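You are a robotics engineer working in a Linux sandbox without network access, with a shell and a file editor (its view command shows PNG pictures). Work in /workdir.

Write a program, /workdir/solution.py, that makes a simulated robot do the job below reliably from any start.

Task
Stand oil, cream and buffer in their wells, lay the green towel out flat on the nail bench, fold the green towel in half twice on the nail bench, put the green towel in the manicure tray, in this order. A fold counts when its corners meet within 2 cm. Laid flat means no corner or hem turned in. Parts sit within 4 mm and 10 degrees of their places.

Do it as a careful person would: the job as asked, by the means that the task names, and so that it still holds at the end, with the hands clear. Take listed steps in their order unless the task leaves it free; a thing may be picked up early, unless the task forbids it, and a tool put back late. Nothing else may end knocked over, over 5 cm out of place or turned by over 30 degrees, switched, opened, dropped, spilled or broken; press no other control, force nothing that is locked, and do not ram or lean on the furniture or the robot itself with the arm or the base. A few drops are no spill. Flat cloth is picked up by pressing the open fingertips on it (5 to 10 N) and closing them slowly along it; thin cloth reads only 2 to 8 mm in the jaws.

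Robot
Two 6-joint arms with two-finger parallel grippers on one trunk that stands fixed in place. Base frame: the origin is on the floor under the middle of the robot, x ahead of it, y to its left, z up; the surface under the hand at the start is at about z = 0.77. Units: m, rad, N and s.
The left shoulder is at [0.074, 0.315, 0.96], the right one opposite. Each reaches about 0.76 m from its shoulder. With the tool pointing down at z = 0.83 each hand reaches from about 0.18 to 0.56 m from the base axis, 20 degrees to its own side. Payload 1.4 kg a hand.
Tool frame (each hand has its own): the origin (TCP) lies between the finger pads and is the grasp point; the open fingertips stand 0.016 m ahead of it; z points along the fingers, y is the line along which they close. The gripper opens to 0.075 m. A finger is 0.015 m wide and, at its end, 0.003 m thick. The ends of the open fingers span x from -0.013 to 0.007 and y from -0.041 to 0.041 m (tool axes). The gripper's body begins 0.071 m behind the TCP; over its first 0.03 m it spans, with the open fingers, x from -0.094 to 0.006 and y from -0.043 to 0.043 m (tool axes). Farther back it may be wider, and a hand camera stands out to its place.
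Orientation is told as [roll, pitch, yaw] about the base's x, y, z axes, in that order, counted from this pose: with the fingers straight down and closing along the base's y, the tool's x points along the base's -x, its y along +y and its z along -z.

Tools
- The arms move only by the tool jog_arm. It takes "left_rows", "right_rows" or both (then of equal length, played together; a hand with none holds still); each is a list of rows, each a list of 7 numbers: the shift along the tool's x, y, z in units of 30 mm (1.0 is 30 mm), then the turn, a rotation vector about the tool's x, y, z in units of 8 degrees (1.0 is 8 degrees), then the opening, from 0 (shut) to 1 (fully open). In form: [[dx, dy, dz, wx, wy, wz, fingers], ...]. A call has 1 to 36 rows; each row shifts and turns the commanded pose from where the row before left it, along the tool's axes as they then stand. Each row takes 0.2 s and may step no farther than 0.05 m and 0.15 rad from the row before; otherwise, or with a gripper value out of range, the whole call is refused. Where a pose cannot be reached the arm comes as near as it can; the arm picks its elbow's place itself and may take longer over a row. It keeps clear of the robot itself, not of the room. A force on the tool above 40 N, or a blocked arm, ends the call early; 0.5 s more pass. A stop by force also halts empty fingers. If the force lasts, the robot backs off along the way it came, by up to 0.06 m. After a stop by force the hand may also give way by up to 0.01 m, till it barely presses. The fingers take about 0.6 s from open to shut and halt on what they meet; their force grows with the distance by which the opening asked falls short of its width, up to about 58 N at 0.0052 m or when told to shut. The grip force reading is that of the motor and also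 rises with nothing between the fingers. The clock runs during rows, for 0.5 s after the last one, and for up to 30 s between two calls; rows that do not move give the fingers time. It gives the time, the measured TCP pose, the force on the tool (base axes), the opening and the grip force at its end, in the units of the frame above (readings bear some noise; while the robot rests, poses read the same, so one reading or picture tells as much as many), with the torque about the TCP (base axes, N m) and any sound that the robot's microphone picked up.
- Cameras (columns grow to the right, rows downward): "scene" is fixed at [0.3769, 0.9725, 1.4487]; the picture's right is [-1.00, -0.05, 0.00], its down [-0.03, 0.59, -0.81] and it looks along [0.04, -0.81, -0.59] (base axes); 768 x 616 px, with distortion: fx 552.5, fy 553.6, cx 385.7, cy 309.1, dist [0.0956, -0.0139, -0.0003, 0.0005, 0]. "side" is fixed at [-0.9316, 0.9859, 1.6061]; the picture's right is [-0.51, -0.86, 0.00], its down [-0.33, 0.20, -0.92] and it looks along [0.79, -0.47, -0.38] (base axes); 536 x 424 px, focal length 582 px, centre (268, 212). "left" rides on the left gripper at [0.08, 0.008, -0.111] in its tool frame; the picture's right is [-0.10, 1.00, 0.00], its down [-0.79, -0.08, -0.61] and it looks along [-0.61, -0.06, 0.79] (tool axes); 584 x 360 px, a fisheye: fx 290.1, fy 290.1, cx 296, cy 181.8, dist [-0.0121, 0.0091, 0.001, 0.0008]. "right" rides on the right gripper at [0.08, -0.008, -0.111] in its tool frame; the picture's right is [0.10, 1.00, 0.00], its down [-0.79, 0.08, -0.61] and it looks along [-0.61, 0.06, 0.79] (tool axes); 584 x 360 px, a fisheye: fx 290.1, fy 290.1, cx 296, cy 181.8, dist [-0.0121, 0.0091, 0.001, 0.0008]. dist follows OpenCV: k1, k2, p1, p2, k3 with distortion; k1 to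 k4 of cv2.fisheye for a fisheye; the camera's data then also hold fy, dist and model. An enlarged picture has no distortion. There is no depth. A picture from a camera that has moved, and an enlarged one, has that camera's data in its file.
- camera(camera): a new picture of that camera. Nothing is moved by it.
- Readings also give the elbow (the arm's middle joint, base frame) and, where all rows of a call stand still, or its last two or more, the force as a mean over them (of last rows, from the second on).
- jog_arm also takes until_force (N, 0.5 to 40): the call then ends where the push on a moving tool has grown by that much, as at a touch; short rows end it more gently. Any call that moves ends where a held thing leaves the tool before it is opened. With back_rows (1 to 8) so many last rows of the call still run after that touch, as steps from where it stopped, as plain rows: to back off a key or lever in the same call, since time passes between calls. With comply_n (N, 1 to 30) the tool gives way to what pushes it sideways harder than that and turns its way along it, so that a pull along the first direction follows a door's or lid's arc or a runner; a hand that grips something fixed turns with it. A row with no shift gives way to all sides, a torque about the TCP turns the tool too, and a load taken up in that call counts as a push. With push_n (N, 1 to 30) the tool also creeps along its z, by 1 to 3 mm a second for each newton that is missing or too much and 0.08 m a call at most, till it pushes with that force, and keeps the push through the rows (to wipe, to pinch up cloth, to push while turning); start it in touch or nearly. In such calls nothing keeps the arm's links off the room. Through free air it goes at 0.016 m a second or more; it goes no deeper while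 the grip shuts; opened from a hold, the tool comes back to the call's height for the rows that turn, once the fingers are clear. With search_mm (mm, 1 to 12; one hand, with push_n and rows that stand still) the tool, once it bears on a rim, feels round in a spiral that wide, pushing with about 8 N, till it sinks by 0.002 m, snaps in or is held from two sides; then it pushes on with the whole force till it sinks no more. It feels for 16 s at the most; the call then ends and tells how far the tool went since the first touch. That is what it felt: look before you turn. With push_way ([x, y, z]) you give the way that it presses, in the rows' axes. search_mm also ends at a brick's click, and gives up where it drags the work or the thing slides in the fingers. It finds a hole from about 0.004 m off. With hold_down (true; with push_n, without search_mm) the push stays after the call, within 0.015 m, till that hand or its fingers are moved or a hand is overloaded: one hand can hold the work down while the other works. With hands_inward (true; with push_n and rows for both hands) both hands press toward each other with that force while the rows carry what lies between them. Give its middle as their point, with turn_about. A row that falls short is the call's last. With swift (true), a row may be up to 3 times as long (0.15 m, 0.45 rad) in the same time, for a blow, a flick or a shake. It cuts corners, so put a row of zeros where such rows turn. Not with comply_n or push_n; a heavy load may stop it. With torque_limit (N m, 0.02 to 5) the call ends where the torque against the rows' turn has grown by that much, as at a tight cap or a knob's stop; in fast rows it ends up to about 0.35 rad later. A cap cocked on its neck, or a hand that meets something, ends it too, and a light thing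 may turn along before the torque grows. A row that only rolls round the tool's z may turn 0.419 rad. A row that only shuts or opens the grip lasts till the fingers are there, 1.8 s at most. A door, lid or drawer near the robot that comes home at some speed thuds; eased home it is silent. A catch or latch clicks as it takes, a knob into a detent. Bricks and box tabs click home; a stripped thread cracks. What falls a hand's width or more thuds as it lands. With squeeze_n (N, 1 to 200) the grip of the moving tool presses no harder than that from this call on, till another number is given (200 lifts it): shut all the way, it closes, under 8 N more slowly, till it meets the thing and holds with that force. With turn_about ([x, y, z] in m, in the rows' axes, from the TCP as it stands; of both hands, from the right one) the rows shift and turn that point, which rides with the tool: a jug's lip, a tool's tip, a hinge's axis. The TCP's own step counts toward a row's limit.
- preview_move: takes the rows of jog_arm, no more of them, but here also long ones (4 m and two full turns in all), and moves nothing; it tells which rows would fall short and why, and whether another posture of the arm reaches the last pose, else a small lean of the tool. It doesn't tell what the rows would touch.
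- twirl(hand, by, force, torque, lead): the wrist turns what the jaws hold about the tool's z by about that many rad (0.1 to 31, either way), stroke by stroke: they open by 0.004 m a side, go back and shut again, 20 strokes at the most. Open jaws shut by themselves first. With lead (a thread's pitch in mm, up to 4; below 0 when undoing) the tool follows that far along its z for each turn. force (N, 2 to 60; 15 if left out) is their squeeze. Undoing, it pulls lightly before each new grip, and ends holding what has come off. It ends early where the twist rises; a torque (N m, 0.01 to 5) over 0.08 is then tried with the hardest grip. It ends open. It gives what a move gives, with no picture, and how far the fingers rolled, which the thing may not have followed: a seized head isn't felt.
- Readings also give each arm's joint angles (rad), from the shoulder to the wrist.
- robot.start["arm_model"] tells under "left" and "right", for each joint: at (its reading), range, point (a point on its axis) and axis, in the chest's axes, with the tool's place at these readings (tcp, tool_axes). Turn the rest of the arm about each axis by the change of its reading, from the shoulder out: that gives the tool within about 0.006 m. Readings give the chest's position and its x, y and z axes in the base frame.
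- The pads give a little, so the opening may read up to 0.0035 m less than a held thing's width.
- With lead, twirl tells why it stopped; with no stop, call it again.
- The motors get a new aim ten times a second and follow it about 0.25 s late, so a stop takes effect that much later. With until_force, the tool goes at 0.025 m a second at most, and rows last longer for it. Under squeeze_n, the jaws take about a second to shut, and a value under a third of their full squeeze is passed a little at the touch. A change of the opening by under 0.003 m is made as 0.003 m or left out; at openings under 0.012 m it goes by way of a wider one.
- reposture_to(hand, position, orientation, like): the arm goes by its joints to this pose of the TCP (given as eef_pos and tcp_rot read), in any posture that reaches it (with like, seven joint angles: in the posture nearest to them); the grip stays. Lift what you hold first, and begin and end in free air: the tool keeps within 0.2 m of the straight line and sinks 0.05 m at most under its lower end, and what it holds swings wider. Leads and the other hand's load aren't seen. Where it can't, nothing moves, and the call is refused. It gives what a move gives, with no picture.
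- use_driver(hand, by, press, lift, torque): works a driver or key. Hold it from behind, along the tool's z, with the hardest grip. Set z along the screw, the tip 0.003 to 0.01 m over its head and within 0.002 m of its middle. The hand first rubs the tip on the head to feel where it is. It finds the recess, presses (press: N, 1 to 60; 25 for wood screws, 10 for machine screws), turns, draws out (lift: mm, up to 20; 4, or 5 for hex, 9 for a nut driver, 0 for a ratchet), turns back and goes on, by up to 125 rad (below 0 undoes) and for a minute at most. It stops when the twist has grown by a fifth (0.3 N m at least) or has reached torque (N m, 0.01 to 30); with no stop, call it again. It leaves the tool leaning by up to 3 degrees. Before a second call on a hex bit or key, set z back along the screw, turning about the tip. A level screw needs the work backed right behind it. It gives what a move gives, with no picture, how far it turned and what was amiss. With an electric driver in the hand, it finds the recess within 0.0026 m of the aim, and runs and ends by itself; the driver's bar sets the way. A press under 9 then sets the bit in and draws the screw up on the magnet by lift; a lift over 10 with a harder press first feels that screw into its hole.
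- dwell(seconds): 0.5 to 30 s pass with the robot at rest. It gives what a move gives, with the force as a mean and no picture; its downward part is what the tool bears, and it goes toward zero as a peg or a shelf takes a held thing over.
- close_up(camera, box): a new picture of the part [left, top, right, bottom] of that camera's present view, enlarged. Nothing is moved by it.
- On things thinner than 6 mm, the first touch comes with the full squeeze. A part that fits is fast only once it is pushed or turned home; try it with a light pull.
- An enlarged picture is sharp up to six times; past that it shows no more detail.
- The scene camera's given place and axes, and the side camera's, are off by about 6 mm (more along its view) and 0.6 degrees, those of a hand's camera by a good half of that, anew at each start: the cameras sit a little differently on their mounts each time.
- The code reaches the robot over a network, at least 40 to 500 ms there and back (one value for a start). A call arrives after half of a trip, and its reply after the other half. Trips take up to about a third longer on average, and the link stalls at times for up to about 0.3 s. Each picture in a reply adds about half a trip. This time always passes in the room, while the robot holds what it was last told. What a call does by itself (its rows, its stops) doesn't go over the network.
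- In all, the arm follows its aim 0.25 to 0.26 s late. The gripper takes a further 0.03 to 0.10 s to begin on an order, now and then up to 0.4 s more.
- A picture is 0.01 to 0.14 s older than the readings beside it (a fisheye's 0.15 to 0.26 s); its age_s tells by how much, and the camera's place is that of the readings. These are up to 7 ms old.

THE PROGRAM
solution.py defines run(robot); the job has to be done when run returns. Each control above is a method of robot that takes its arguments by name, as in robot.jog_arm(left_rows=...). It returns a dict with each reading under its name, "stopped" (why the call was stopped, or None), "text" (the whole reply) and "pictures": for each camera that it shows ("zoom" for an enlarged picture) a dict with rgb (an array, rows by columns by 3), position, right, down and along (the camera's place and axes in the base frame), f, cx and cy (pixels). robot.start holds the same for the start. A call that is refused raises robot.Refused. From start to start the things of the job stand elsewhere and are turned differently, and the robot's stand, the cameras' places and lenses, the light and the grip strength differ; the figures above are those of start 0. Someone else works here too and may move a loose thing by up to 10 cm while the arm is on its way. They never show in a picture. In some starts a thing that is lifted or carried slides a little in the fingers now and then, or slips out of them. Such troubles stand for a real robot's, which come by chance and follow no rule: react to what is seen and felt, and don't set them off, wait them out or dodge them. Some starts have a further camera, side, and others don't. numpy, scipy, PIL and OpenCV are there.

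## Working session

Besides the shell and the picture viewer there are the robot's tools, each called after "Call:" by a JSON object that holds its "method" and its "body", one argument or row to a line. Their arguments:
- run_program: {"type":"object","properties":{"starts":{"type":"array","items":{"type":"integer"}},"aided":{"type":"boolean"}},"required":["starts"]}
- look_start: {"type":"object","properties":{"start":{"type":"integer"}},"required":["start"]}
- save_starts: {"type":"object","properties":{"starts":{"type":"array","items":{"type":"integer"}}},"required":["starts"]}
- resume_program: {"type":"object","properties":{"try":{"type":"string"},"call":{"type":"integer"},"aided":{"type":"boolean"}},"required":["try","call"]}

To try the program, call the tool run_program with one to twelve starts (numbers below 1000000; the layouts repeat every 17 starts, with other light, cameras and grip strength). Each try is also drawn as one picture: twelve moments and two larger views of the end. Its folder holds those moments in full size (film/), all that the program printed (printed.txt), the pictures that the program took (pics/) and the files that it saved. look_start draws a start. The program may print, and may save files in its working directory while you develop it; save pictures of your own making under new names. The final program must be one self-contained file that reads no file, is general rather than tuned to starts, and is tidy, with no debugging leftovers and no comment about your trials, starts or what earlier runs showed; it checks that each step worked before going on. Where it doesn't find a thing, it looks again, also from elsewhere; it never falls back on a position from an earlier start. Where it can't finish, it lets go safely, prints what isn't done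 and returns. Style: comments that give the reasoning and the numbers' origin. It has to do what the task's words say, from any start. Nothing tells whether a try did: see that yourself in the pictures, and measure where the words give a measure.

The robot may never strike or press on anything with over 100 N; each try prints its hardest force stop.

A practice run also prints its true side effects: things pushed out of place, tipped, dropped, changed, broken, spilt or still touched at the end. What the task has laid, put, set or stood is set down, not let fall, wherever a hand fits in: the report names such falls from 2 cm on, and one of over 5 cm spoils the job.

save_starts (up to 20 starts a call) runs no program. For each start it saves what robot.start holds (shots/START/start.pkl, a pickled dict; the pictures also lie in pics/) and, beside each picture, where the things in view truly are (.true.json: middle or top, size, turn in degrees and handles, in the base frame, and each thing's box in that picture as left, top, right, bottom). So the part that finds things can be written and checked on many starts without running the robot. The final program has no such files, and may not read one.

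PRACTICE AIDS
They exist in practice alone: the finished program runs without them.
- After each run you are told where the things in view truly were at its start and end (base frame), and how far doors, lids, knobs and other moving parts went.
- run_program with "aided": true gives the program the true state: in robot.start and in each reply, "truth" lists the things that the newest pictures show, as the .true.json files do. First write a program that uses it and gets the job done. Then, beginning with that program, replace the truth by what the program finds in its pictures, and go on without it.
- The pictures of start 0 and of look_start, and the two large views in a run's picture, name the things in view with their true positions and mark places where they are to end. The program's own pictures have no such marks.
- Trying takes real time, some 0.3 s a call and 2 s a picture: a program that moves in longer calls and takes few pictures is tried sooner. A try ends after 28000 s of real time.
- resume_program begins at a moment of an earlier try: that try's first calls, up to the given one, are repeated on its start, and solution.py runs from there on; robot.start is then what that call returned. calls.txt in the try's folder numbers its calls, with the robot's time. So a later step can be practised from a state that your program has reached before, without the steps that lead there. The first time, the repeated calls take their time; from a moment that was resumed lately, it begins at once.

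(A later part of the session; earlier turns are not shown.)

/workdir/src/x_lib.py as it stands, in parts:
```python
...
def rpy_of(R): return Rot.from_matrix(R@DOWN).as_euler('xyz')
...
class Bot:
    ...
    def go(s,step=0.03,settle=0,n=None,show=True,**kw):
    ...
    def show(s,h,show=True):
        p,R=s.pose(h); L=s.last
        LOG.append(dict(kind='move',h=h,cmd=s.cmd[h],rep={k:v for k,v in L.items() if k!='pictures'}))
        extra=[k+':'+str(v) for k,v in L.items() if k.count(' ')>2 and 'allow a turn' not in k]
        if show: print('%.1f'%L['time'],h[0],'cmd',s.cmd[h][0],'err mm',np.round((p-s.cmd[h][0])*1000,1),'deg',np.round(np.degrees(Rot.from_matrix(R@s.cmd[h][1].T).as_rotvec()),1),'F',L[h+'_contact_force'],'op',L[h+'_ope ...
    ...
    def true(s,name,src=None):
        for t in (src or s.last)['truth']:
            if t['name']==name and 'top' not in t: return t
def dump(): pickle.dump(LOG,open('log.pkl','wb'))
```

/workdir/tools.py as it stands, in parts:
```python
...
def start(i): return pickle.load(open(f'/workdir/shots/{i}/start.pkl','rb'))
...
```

```bash
cd /workdir
cat > src/a_head.py <<'EOF'
"""Stand oil, cream and buffer in their wells; lay the green towel flat, fold it twice, put it in the tray."""
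import itertools

import cv2
import numpy as np
from scipy import ndimage
from scipy.optimize import least_squares
from scipy.spatial.transform import Rotation

BENCH_Z = 0.77      # the task's height of the bench; the calibration makes it exact
UP = np.array([0.0, 0.0, 1.0])
DOWN = np.diag([-1.0, 1.0, -1.0])   # the tool's axes at roll = pitch = yaw = 0
HANDS = ("left", "right")


class Trouble(Exception):
    """A step cannot be completed."""


def unit(v):
    v = np.asarray(v, float)
    return v / (np.linalg.norm(v, axis=-1, keepdims=True) + 1e-12)


def wrap(angle, period=2 * np.pi):
    return (angle + period / 2) % period - period / 2


def rot_x(a):
    c, s = np.cos(a), np.sin(a)
    return np.array([[1, 0, 0], [0, c, -s], [0, s, c]])


def rot_y(a):
    c, s = np.cos(a), np.sin(a)
    return np.array([[c, 0, s], [0, 1, 0], [-s, 0, c]])


def rot_z(a):
    c, s = np.cos(a), np.sin(a)
    return np.array([[c, -s, 0], [s, c, 0], [0, 0, 1]])


def rot_vec(w):
    return Rotation.from_rotvec(w).as_matrix()


def vec_of(R):
    return Rotation.from_matrix(R).as_rotvec()


def aim(yaw=0.0, lean=0.0, roll=0.0):
    """Tool axes: rolled about the fingers' own line, leant away from the camera's side, then yawed."""
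    return rot_z(yaw) @ rot_y(-lean) @ rot_z(roll) @ DOWN


def at(xy, z):
    return np.array([xy[0], xy[1], z], float)


def heading(v):
    return np.arctan2(v[1], v[0])


def way(angle):
    return np.array([np.cos(angle), np.sin(angle)])


def dist(a, b):
    return float(np.linalg.norm(np.asarray(a, float) - np.asarray(b, float)))

EOF
cat > src/b_arm.py <<'EOF'

# ---------------------------------------------------------------------------------------------- arms

class Chain:
    """Closed-form kinematics of one arm, with its sizes taken from the robot's own arm model.

    The joints are a turret, three parallel pitch joints, a side tilt and a roll whose axis meets the tilt's.
    Angles count from: arm plane ahead, upper arm upright, each link in line with the one before it.
    """

    USED = [0, 1, 3, 4, 5, 6]   # the model lists a seventh joint that does not move

    def __init__(self, model, chest):
        point = np.array(model["point"])[self.USED] + chest
        axis = unit(np.array(model["axis"])[self.USED])
        tcp, R = np.array(model["tcp"]) + chest, np.array(model["tool_axes"]).T
        wrist = point[5] + axis[5] * np.dot(point[4] - point[5], axis[5])
        self.base = at(point[0], point[1][2])
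        self.ahead = dist(point[1][:2], point[0][:2])
        self.links = [dist(point[1], point[2]), dist(point[2], point[3]), dist(point[3], wrist)]
        self.tcp = R.T @ (tcp - wrist)
        q = self.solve(tcp, R)
        self.sign = np.sign(np.sum(self.jacobian(q)[3:].T * axis, axis=1))
        self.zero = q - self.sign * np.array(model["at"])[self.USED]
        self.low, self.high = np.sort(self.sign[:, None] * np.array(model["range"])[self.USED]
                                      + self.zero[:, None], axis=1).T

    def angles(self, readings):
        return self.sign * np.array(readings)[self.USED] + self.zero

    def frames(self, q):
        """The joints' points from the turret to the wrist, and the axes of the last link and of the tool."""
        turret = rot_z(q[0])
        points = [self.base, self.base + turret[:, 0] * self.ahead]
        for length, pitch in zip(self.links, np.cumsum(q[1:4])):
            link = turret @ rot_y(pitch)
            points.append(points[-1] + link[:, 2] * length)
        return points, link, link @ rot_x(q[4]) @ rot_z(q[5])

    def pose(self, q):
        points, _, R = self.frames(q)
        return points[-1] + R @ self.tcp, R

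    def jacobian(self, q):
        points, link, R = self.frames(q)
        axes = np.array([UP, link[:, 1], link[:, 1], link[:, 1], link[:, 0], R[:, 2]])
        levers = points[-1] + R @ self.tcp - np.array(points + points[-1:])
        return np.vstack([np.cross(axes, levers).T, axes.T])

    def solve(self, p, R):
        """Elbow-up angles for a pose; beyond the reach the elbow's angle comes out negative."""
        wrist = p - R @ self.tcp - self.base
        turret = heading(wrist)
        M = rot_z(-turret) @ R
        pitch = np.arctan2(M[0, 2], M[2, 2]) % (2 * np.pi)
        N = rot_y(-pitch) @ M
        a, b, c = self.links
        x = np.hypot(wrist[0], wrist[1]) - self.ahead - c * np.sin(pitch)
        z = wrist[2] - c * np.cos(pitch)
        cos_elbow = (x * x + z * z - a * a - b * b) / (2 * a * b)
        elbow = np.arccos(max(cos_elbow, -1.0)) if cos_elbow <= 1 else 1 - cos_elbow
        shoulder = np.arctan2(x, z) - np.arctan2(b * np.sin(elbow), a + b * np.cos(elbow))
        return np.array([turret, shoulder, elbow, wrap(pitch - shoulder - elbow),
                         np.arctan2(-N[1, 2], N[2, 2]), np.arctan2(-N[0, 1], N[0, 0])])

EOF
python3 - <<'EOF'
import sys
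exec(open('src/a_head.py').read()+open('src/b_arm.py').read())
from tools import start
np.set_printoptions(precision=4,suppress=True,linewidth=200)
for st in (0,4):
  s=start(st)
  for h in HANDS:
    c=Chain(s['arm_model'][h],np.array(s['chest position']))
    q=c.angles(s[h+'_joint angles'])
    print(c.base,c.ahead,c.links,c.tcp,c.sign,c.zero,'\n',c.low,c.high,q,c.pose(q)[0]-s[h+'_eef_pos'])
# reach: farthest x at y offset 0 from the turret for lean and height
c=Chain(s['arm_model']['left'],np.array(s['chest position']))
for z in (0.7,0.785,0.85,0.9,0.95,1.0,1.05,1.1,1.15,1.2,1.25):
    o=''
    for lean in (-20,0,15,30,45,60,75,90,110):
        xs=[]
        for x in np.arange(0.1,0.9,0.005):
            q=c.solve(np.array([x,0.3,z]),aim(0,np.radians(lean)))
            if (q>c.low+[0,.05,.3,.05,.05,.05]).all() and (q<c.high-0.06).all(): xs.append(x)
        o+=' %4d:%.2f-%.2f'%(lean,min(xs),max(xs)) if xs else ' %4d:---------'%lean
    print('%.2f'%z,o)
EOF
```

```text
[0.0601 0.3    0.9601] 0.020021238722916227 [0.26396064100543465, 0.25221564186227624, 0.07401704697639211] [ 0.044  -0.      0.1663] [-1.  1.  1.  1. -1. -1.] [ 0.0001 -0.0001 -0.2402  0.2401  1.5708  0.    ] 
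 [-3.0193 -1.536  -0.2053 -1.2957 -1.5359 -2.0595] [2.5832 2.0594 2.8141 1.776  1.5359 2.0595] [ 0.8201  0.0799  1.3798  1.6831 -0.0072  0.81  ] [0.0001 0.0001 0.0004]
[ 0.0601 -0.3     0.9601] 0.020000000000000004 [0.26394590354843545, 0.25223009336714763, 0.07406309814054135] [0.0441 0.     0.1663] [1. 1. 1. 1. 1. 1.] [ 0.0001  0.0002 -0.2409  0.2407 -1.5708  0.    ] 
 [-2.583  -1.5356 -0.206  -1.2952 -1.5358 -2.0594] [3.0195 2.0597 2.8134 1.7766 1.5359 2.0595] [-0.0029  0.4632  1.3931  1.2787  0.0052 -0.009 ] [0.0003 0.0003 0.0002]
[0.0599 0.2999 0.9602] 0.020017242567346768 [0.2639566820521882, 0.25226085705079176, 0.07402008213196454] [ 0.0439 -0.      0.1662] [-1.  1.  1.  1. -1. -1.] [-0.0001 -0.0003 -0.2399  0.2402  1.5709 -0.0001] 
 [-3.0195 -1.5362 -0.205  -1.2957 -1.5358 -2.0596] [2.583  2.0592 2.8144 1.776  1.5359 2.0594] [-0.7611  0.2827  1.1181  1.7312  0.0119 -0.7491] [-0.      0.0002  0.0001]
[ 0.0599 -0.3001  0.9602] 0.0200032497359804 [0.2640388229029966, 0.25226719961184013, 0.07405073865457512] [ 0.044  -0.0001  0.1663] [1. 1. 1. 1. 1. 1.] [ 0.0001  0.0001 -0.2402  0.2401 -1.5707 -0.    ] 
 [-2.583  -1.5358 -0.2052 -1.2957 -1.5358 -2.0595] [3.0195 2.0596 2.8142 1.776  1.536  2.0595] [ 0.4261  0.0751  1.3738  1.6921 -0.0087  0.417 ] [-0.0001  0.0001  0.0002]
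0.70   -20:0.10-0.47    0:0.14-0.55   15:0.20-0.62   30:0.26-0.68   45:0.32-0.73   60:0.44-0.77   75:0.57-0.79   90:0.67-0.79  110:0.73-0.73
0.79   -20:0.10-0.45    0:0.12-0.55   15:0.18-0.61   30:0.25-0.67   45:0.32-0.73   60:0.37-0.78   75:0.51-0.81   90:0.65-0.82  110:0.75-0.79
0.85   -20:0.10-0.42    0:0.10-0.53   15:0.10-0.60   30:0.14-0.66   45:0.27-0.73   60:0.36-0.78   75:0.42-0.82   90:0.61-0.83  110:0.74-0.81
0.90   -20:0.10-0.37    0:0.10-0.51   15:0.10-0.58   30:0.11-0.65   45:0.18-0.71   60:0.25-0.77   75:0.40-0.81   90:0.55-0.84  110:0.73-0.83
0.95   -20:0.13-0.28    0:0.11-0.47   15:0.11-0.56   30:0.11-0.63   45:0.15-0.70   60:0.23-0.76   75:0.34-0.81   90:0.42-0.83  110:0.70-0.83
1.00   -20:---------    0:0.19-0.39   15:0.15-0.52   30:0.13-0.60   45:0.15-0.67   60:0.19-0.74   75:0.26-0.80   90:0.38-0.83  110:0.66-0.84
1.05   -20:---------    0:---------   15:0.21-0.45   30:0.16-0.57   45:0.15-0.64   60:0.19-0.72   75:0.23-0.78   90:0.29-0.82  110:0.58-0.83
1.10   -20:---------    0:---------   15:---------   30:0.21-0.52   45:0.15-0.61   60:0.19-0.69   75:0.21-0.75   90:0.26-0.80  110:0.30-0.83
1.15   -20:---------    0:---------   15:---------   30:0.35-0.38   45:0.19-0.56   60:0.19-0.65   75:0.21-0.72   90:0.23-0.78  110:0.28-0.81
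1.20   -20:---------    0:---------   15:---------   30:---------   45:0.26-0.48   60:0.19-0.59   75:0.21-0.68   90:0.23-0.75  110:0.24-0.80
1.25   -20:---------    0:---------   15:---------   30:---------   45:---------   60:0.21-0.52   75:0.21-0.63   90:0.23-0.71  110:0.24-0.77
```

```bash
cd /workdir; cat > src/x_arm.py <<'EOF'
def run(robot):
    b=Bot(robot); rng=np.random.default_rng(1)
    P={'left':np.array([0.42,0.2,0.98]),'right':np.array([0.42,-0.25,0.98])}
    for h in P:
        R=aim(0,25)
        b.last=robot.reposture_to(hand=h,position=P[h].tolist(),orientation=rpy_of(R).tolist()); b.cmd[h]=(P[h],R); b.show(h,False)
    for k in range(22):
        sc=1 if k<14 else 0.15
        b.go(settle=2,show=False,**{h:(P[h]+sc*rng.uniform(-1,1,3)*[0.08,0.06,0.04],aim(sc*rng.uniform(-30,30),25+sc*rng.uniform(-8,20),sc*rng.uniform(-10,10))) for h in P})
    y=b.true('green towel')['centre'][1]+0.24
    b.go(left=([0.35,0.4,1.0],aim(0,20)),right=([0.46,y,0.95],aim(20,10),0.5),show=False)
    b.go(right=([0.46,y,0.82],aim(20,10)),settle=2)
    b.go(right=([0.46,y,0.76],aim(20,10)),until_force=6,step=0.004)
    b.go(right=b.cmd['right'],settle=2)
    b.go(right=([0.46,y,0.80],aim(20,10)),settle=2)
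    b.go(right=([0.46,y,0.785],aim(20,10)),settle=2)
    b.go(right=b.cmd['right'],settle=10,push_n=7)
    b.go(right=b.cmd['right'],settle=2)
    b.go(right=([0.46,y,0.85],aim(20,10)),settle=2)
    dump()
EOF
cat src/x_lib.py src/x_arm.py > solution.py
```

```text
(no output)
```

Call:
{"method": "run_program", "body": {
  "starts": [4,8],
  "aided": true
}}

```text
start 4: the program ran to its end; ended at 67 s after 33 calls; force stops 0; side effects: none; picture: runs/005_start4/film.png
truly, at the start (base frame, m): manicure tray middle [0.468, 0.244, 0.781], turned -87.0 degrees; cuticle oil middle [0.411, 0.166, 0.817], turned -77.0 degrees; hand cream middle [0.419, 0.312, 0.799], turned -102.0 degrees; nail buffer middle [0.393, 0.236, 0.821], turned -75.0 degrees; green towel middle [0.393, -0.366, 0.794], its own corners [[0.399, -0.297, 0.773], [0.266, -0.38, 0.754], [0.297, -0.379, 0.824], [0.542, -0.332, 0.798]], 25% lying open; nail bench top [0.522, -0.085, 0.77], turned -90.0 degrees; manicure tray top [0.438, 0.243, 0.776], turned -87.0 degrees
truly, at the end (base frame, m): manicure tray middle [0.468, 0.244, 0.781], turned -87.0 degrees; cuticle oil middle [0.411, 0.166, 0.817], turned -77.0 degrees; hand cream middle [0.419, 0.312, 0.799], turned -102.0 degrees; nail buffer middle [0.393, 0.236, 0.821], turned -75.0 degrees; green towel middle [0.393, -0.366, 0.794], its own corners [[0.399, -0.297, 0.773], [0.266, -0.38, 0.754], [0.297, -0.379, 0.824], [0.542, -0.332, 0.798]], 25% lying open; nail bench top [0.522, -0.085, 0.77], turned -90.0 degrees; manicure tray top [0.438, 0.243, 0.776], turned -87.0 degrees; make-up mirror middle [0.682, 0.355, 0.995], turned -90.0 degrees; painted swatch middle [0.792, -0.085, 0.777], turned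 -90.0 degrees; dull acrylic swatch middle [0.792, -0.175, 0.777], turned -90.0 degrees; shine block middle [0.782, -0.255, 0.783], turned -86.0 degrees; dust extractor drawer middle [0.611, -0.455, 0.789], slid to -0.0 (shut 0.0, open 0.16); dust filter middle [0.622, -0.455, 0.798], turned -90.0 degrees; make-up mirror switch middle [0.643, 0.265, 0.811], turned to -18.0 degrees (shut -18.0, open 18.0); worn gel swatch middle [0.642, -0.455, 0.847], turned -90.0 degrees; wax pot middle [0.432, 0.69, 0.804], turned -90.0 degrees
truly, parts that move: make-up mirror switch turns from -18 (shut) to 18 (open) degrees: -18 at the start, -18 to -18 on the way, -18 at the end; dust extractor drawer slides from 0 (shut) to 160 (open) mm: -0 at the start, -0 to -0 on the way, -0 at the end; dust extractor switch turns from -18 (shut) to 18 (open) degrees: -18 at the start, -18 to -18 on the way, -18 at the end
52.0 r cmd [ 0.46  -0.126  0.82 ] err mm [ 4.3  0.2 10.3] deg [ 0.  -1.2 -0.5] F [1.1, 1.3, 3.0] op 0.038 
56.2 r cmd [ 0.46  -0.126  0.76 ] err mm [ 5.8  0.6 27.4] deg [-0.  -1.5 -0.6] F [0.1, -0.7, 0.8] op 0.038 stopped in row 15 (right hand): the force on the tool changed by as much as was asked; the commanded pose now lies on the row's line, as far along as the tool got stopped in row 15 (right hand):the force on the tool changed by as much as was asked; the commanded pose now lies on the row's line, as far along as the tool got
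57.6 r cmd [ 0.46  -0.126  0.76 ] err mm [ 5.7  0.6 27.5] deg [-0.  -1.5 -0.6] F [-0.9, -0.8, 1.7] op 0.038 
59.2 r cmd [ 0.46  -0.126  0.8  ] err mm [-0.7 -2.1 12.8] deg [-0.7  0.1 -0.5] F [-1.6, -0.3, -3.5] op 0.038 
60.6 r cmd [ 0.46  -0.126  0.785] err mm [ 4.7  0.1 27. ] deg [-0.1 -1.1 -0.5] F [2.1, 0.0, 1.2] op 0.038 
63.7 r cmd [ 0.46  -0.126  0.785] err mm [13.9  3.8  3.1] deg [ 0.3 -2.2 -0.6] F [-1.0, -0.8, 3.0] op 0.038 
65.1 r cmd [ 0.46  -0.126  0.785] err mm [14.4  4.   2.9] deg [ 0.5 -2.4 -0.6] F [-1.6, -0.2, 2.1] op 0.038 
66.9 r cmd [ 0.46  -0.126  0.85 ] err mm [  5.4   0.6 -20.9] deg [-0.6 -0.1 -0.5] F [-1.3, -0.4, -2.7] op 0.038

start 8: the program ran to its end; ended at 61 s after 33 calls; force stops 0; side effects: none; picture: runs/005_start8/film.png
truly, at the start (base frame, m): manicure tray middle [0.462, 0.344, 0.781], turned 88.0 degrees; cuticle oil middle [0.524, 0.417, 0.817], turned 98.0 degrees; hand cream middle [0.505, 0.272, 0.799], turned 73.0 degrees; nail buffer middle [0.537, 0.346, 0.821], turned 100.0 degrees; green towel middle [0.422, -0.375, 0.795], its own corners [[0.463, -0.313, 0.773], [0.317, -0.35, 0.773], [0.337, -0.325, 0.809], [0.53, -0.469, 0.796]], 23% lying open; nail bench top [0.522, -0.035, 0.77], turned -90.0 degrees; manicure tray top [0.492, 0.343, 0.776], turned 88.0 degrees; wax pot middle [0.432, 0.74, 0.804], turned -90.0 degrees; make-up mirror middle [0.682, 0.405, 0.995], turned -90.0 degrees
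truly, at the end (base frame, m): manicure tray middle [0.462, 0.344, 0.781], turned 88.0 degrees; cuticle oil middle [0.524, 0.417, 0.817], turned 98.0 degrees; hand cream middle [0.505, 0.272, 0.799], turned 73.0 degrees; nail buffer middle [0.537, 0.346, 0.821], turned 100.0 degrees; green towel middle [0.422, -0.375, 0.795], its own corners [[0.463, -0.313, 0.773], [0.317, -0.35, 0.773], [0.337, -0.325, 0.809], [0.53, -0.469, 0.796]], 23% lying open; nail bench top [0.522, -0.035, 0.77], turned -90.0 degrees; manicure tray top [0.492, 0.343, 0.776], turned 88.0 degrees; dust extractor drawer middle [0.611, -0.405, 0.789], slid to -0.0 (shut 0.0, open 0.16); dust filter middle [0.622, -0.405, 0.798], turned -90.0 degrees; worn gel swatch middle [0.642, -0.405, 0.847], turned -90.0 degrees; shine block middle [0.782, -0.205, 0.783], turned -86.0 degrees; dull acrylic swatch middle [0.792, -0.125, 0.777], turned -90.0 degrees; make-up mirror middle [0.682, 0.405, 0.995], turned -90.0 degrees; painted swatch middle [0.792, -0.035, 0.777], turned -90.0 degrees; make-up mirror switch middle [0.643, 0.315, 0.811], turned to -18.0 degrees (shut -18.0, open 18.0); dust extractor middle [0.642, -0.435, 0.807], turned -90.0 degrees
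truly, parts that move: make-up mirror switch turns from -18 (shut) to 18 (open) degrees: -18 at the start, -18 to -18 on the way, -18 at the end; dust extractor drawer slides from 0 (shut) to 160 (open) mm: -0 at the start, -0 to -0 on the way, -0 at the end; dust extractor switch turns from -18 (shut) to 18 (open) degrees: -18 at the start, -18 to -18 on the way, -18 at the end
47.7 r cmd [ 0.46  -0.135  0.82 ] err mm [3.5 0.  9.4] deg [ 0.  -0.9 -0.7] F [1.2, -0.1, 2.2] op 0.0379 
51.6 r cmd [ 0.46  -0.135  0.76 ] err mm [ 4.6  0.4 26.9] deg [ 0.1 -1.1 -0.7] F [0.2, -0.9, 2.6] op 0.0379 stopped in row 15 (right hand): the force on the tool changed by as much as was asked; the commanded pose now lies on the row's line, as far along as the tool got stopped in row 15 (right hand):the force on the tool changed by as much as was asked; the commanded pose now lies on the row's line, as far along as the tool got
52.9 r cmd [ 0.46  -0.135  0.76 ] err mm [ 4.6  0.4 27. ] deg [ 0.1 -1.1 -0.7] F [0.3, -0.1, 1.8] op 0.0379 
54.4 r cmd [ 0.46  -0.135  0.8  ] err mm [-0.2 -1.7 13.7] deg [-0.4  0.1 -0.6] F [-0.7, 0.0, -2.7] op 0.0379 
55.6 r cmd [ 0.46  -0.135  0.785] err mm [ 4.1 -0.2 28.1] deg [-0.1 -1.  -0.6] F [3.7, 1.2, 1.2] op 0.0379 
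58.5 r cmd [ 0.46  -0.135  0.785] err mm [12.4  3.   2. ] deg [ 0.3 -1.7 -0.7] F [-1.8, -1.2, 2.0] op 0.0379 
59.7 r cmd [ 0.46  -0.135  0.785] err mm [12.7  3.2  1.8] deg [ 0.3 -1.8 -0.7] F [-1.7, -0.1, 2.6] op 0.0379 
61.4 r cmd [ 0.46  -0.135  0.85 ] err mm [  6.9   1.  -19.6] deg [-0.4 -0.2 -0.6] F [0.4, -0.9, -2.6] op 0.0379
```

```bash
cd /workdir; cat > an4.py <<'EOF'
import sys
exec(open('src/a_head.py').read()+open('src/b_arm.py').read())
from tools import *
np.set_printoptions(precision=1,suppress=True,linewidth=220,formatter={'float':lambda x:'%6.1f'%x})
for st in (4,8):
  s=start(st); L=pickle.load(open(f'runs/005_start{st}/log.pkl','rb'))
  for h in HANDS:
    c=Chain(s['arm_model'][h],np.array(s['chest position'])); qp=None; E=[];T=[];S=[]
    for k,l in enumerate([l for l in L if l['h']==h][:23]):
        r=l['rep']; q=c.angles(r[h+'_joint angles']); qc=c.solve(*l['cmd']); tau=c.jacobian(q).T@np.r_[r[h+'_contact_force'],r[h+'_moment']]
        if qp is None: qp=q
        ex=[k for k in r if 'reach' in k]
        if st==4 and h=='left' or ex: print('dq',(qc-qp)*1000,'e',(qc-q)*1000,'tau',tau*10,ex)
        E.append(qc-q);T.append(tau);S.append(np.sign(qc-qp)); qp=qc
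    E=np.array(E);T=np.array(T);S=np.array(S)
    print(st,h)
    for j in range(6):
        A=np.c_[T[:,j],np.ones(len(E))]; x=np.linalg.lstsq(A,E[:,j],rcond=None)[0]
        B=np.c_[S[:,j],np.ones(len(E))]; y=np.linalg.lstsq(B[1:15],E[1:15,j],rcond=None)[0]
        print('  j%d kp %.1f bias %.1f mrad res %.1f | play %.1f bias %.1f res %.1f'%(j,-1/x[0],x[1]*1000,(A@x-E[:,j]).std()*1000,y[0]*1000,y[1]*1000,(B@y-E[:,j])[1:15].std()*1000))
EOF
python3 an4.py
```

```text
dq [  -3.1  -26.8   20.6  -71.9  -16.7   57.2] e [  -3.1  -26.8   20.6  -71.9  -16.7   57.2] tau [   1.3   -5.1  -23.0  -17.3    1.0   -1.8] []
dq [ 124.8  -16.3  129.8  -78.2 -116.9 -318.3] e [   3.7  -18.0   18.4  -21.1  -14.6  -12.1] tau [  -4.7   -6.9  -22.2  -15.0    2.0   -0.8] []
dq [ -14.8  -56.8    2.1   75.6  225.4  459.5] e [  -4.2  -22.9    7.5   16.6    7.8   11.4] tau [   0.9   -6.0  -18.7  -13.8   -0.6   -1.3] []
dq [ -43.6  392.5 -572.1  166.9 -147.6  132.2] e [  -5.8   23.7  -26.6   17.5  -13.8   12.5] tau [   2.0   14.4   30.4   22.1    1.0   -0.5] []
dq [-148.3 -758.5  928.7 -410.9   86.1   62.1] e [  -6.1   -9.8   17.0  -21.4    9.4   13.6] tau [   5.7   -6.7  -18.8  -10.7   -3.7    0.1] []
dq [  89.4  309.4 -420.3  455.6 -226.2 -634.2] e [   8.3   16.6  -21.2   13.2  -11.8  -11.6] tau [   1.7    9.3   24.6   14.9    0.7    1.8] []
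dq [-294.4  -85.4  192.9 -417.7 -127.4  -86.3] e [  -0.1  -17.8   18.7  -23.5  -12.2   -1.9] tau [  -4.7   -8.0  -24.2  -14.8    1.6   -0.5] []
dq [ 305.4  269.8 -281.8  -46.0  414.9  832.5] e [   3.3   18.0  -21.1   15.5   13.6   11.7] tau [  -5.8   14.3   31.1   19.6    2.2   -1.7] []
dq [ -51.3  168.7 -354.4  347.5   89.7 -158.0] e [  -4.0   20.7  -22.5   17.9   12.3   -9.3] tau [   1.8   16.8   31.3   21.2   -1.9    1.1] []
dq [ -50.0 -587.7  817.5 -288.9 -393.3 -538.6] e [  -7.0  -14.0   15.0  -14.9  -13.0  -12.9] tau [   0.5   -4.4  -18.0  -11.1   -0.6    0.1] []
dq [  63.2  700.3 -811.8  218.7  281.4  638.4] e [   5.2   21.3  -23.9   15.7   10.4   11.5] tau [  -1.3   12.0   28.1   20.9    0.4   -1.2] []
dq [ 178.1 -396.8  391.6  -79.9   85.6 -116.5] e [   4.2  -17.5   16.7  -19.1   10.1   -9.1] tau [  -1.0   -5.9  -20.6  -14.9   -0.2    0.6] []
dq [-127.3  289.5 -372.3  147.5 -465.7 -486.8] e [  -5.1   26.0  -30.6   22.4  -17.6  -12.8] tau [   9.5   14.2   33.0   23.9   -1.6    3.2] []
dq [  71.2 -369.9  611.0 -342.3  287.3   80.1] e [   5.1  -20.9   16.4  -18.0   13.7   10.3] tau [  -5.3   -7.0  -26.4  -18.0    2.1   -2.3] []
dq [-298.5  118.0 -153.2  381.6 -343.4 -437.5] e [  -3.4   15.1  -14.8   10.6  -13.7  -10.2] tau [   7.2    7.1   22.2   14.1   -1.2    2.6] []
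dq [ 216.9  -38.5  -42.6 -164.2  367.7  613.4] e [   7.5  -13.4  -15.5  -15.6   14.9   17.2] tau [  -0.9    5.7    5.7    1.9   -0.2   -0.5] []
dq [ -15.8  102.9 -105.0   56.4  -25.4  -98.6] e [  -3.3   13.5  -17.5   10.8   -6.5   -8.4] tau [   0.5   10.2   27.9   18.9    0.6    1.6] []
dq [   6.1  -64.3   91.0  -58.1   15.2   75.0] e [   0.8  -23.8   15.5  -19.4    6.8   12.5] tau [  -5.0  -10.3  -25.9  -16.7    2.0   -1.8] []
dq [  12.4   13.4  -34.1  -15.0   20.8   37.5] e [   5.1  -10.4   -9.6  -23.4   11.5    8.0] tau [  -2.6    8.9   14.7    8.4    1.2   -1.0] []
dq [ -59.4   -7.9   -8.4   82.6  -67.0 -101.8] e [  -4.2  -18.3  -16.0   13.2  -13.5  -11.8] tau [   3.0   11.2   11.2    2.1   -0.4    1.0] []
dq [  -3.6  -16.7   47.1  -51.2   -6.2    4.4] e [  -3.9  -19.0   13.1  -15.0   -8.6   -5.4] tau [   1.2   -7.0  -22.2  -15.0   -0.0   -0.2] []
dq [  29.5    3.8   -1.5   -2.3   46.8   17.8] e [   6.6  -15.2   10.7  -12.2   13.1    8.5] tau [  -1.1   -3.4  -18.0  -13.6    0.1   -1.8] []
dq [  32.5   31.5  -42.2   19.2   40.4   59.0] e [   6.1   16.3  -26.6    8.9   15.5   10.5] tau [  -0.7   13.2   25.9   15.0    0.4   -0.4] []
4 left
  j0 kp 135.6 bias 0.3 mrad res 4.1 | play 4.7 bias 0.2 res 1.8
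  j1 kp -58.9 bias -8.3 mrad res 9.5 | play 18.7 bias 1.4 res 3.8
  j2 kp 130.1 bias -1.7 mrad res 4.0 | play 19.3 bias -3.6 res 4.1
  j3 kp -97.8 bias -5.9 mrad res 14.8 | play 15.5 bias 0.8 res 9.2
  j4 kp 1387.4 bias -0.1 mrad res 12.6 | play 12.4 bias -1.4 res 1.9
  j5 kp 14.0 bias 2.4 mrad res 11.8 | play 10.9 bias 0.9 res 2.6
4 right
  j0 kp 114.1 bias -0.3 mrad res 4.3 | play 5.9 bias 0.7 res 1.9
  j1 kp -59.3 bias -0.5 mrad res 8.2 | play 17.0 bias 1.2 res 3.7
  j2 kp 128.4 bias -2.4 mrad res 3.1 | play 19.1 bias -5.0 res 3.5
  j3 kp -321.6 bias 0.3 mrad res 20.6 | play 11.4 bias 4.4 res 5.9
  j4 kp -34.6 bias 0.7 mrad res 9.3 | play 11.3 bias -0.1 res 2.2
  j5 kp 19.9 bias -3.2 mrad res 11.3 | play 9.6 bias 2.1 res 2.1
8 left
  j0 kp 200.5 bias -0.6 mrad res 4.7 | play 4.9 bias -0.4 res 1.3
  j1 kp -88.1 bias -3.7 mrad res 12.5 | play 17.4 bias 2.7 res 4.2
  j2 kp 136.6 bias -3.3 mrad res 5.0 | play 17.6 bias -6.5 res 4.8
  j3 kp -116.7 bias -4.8 mrad res 12.0 | play 14.8 bias 1.6 res 7.9
  j4 kp 21.0 bias -1.7 mrad res 13.5 | play 14.5 bias -1.9 res 2.0
  j5 kp 17.4 bias -2.2 mrad res 14.7 | play 12.0 bias 0.1 res 2.6
8 right
  j0 kp 157.7 bias -1.1 mrad res 3.9 | play 4.6 bias 0.0 res 2.1
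  j1 kp -53.6 bias -3.2 mrad res 5.8 | play 16.2 bias 2.5 res 2.8
  j2 kp 136.3 bias -3.3 mrad res 5.6 | play 17.8 bias -6.3 res 4.7
  j3 kp -353.3 bias 0.7 mrad res 19.2 | play 13.9 bias 2.9 res 5.4
  j4 kp -52.0 bias 0.4 mrad res 9.6 | play 11.4 bias 0.1 res 2.6
  j5 kp 18.9 bias -5.7 mrad res 13.7 | play 12.2 bias -0.1 res 1.6
```

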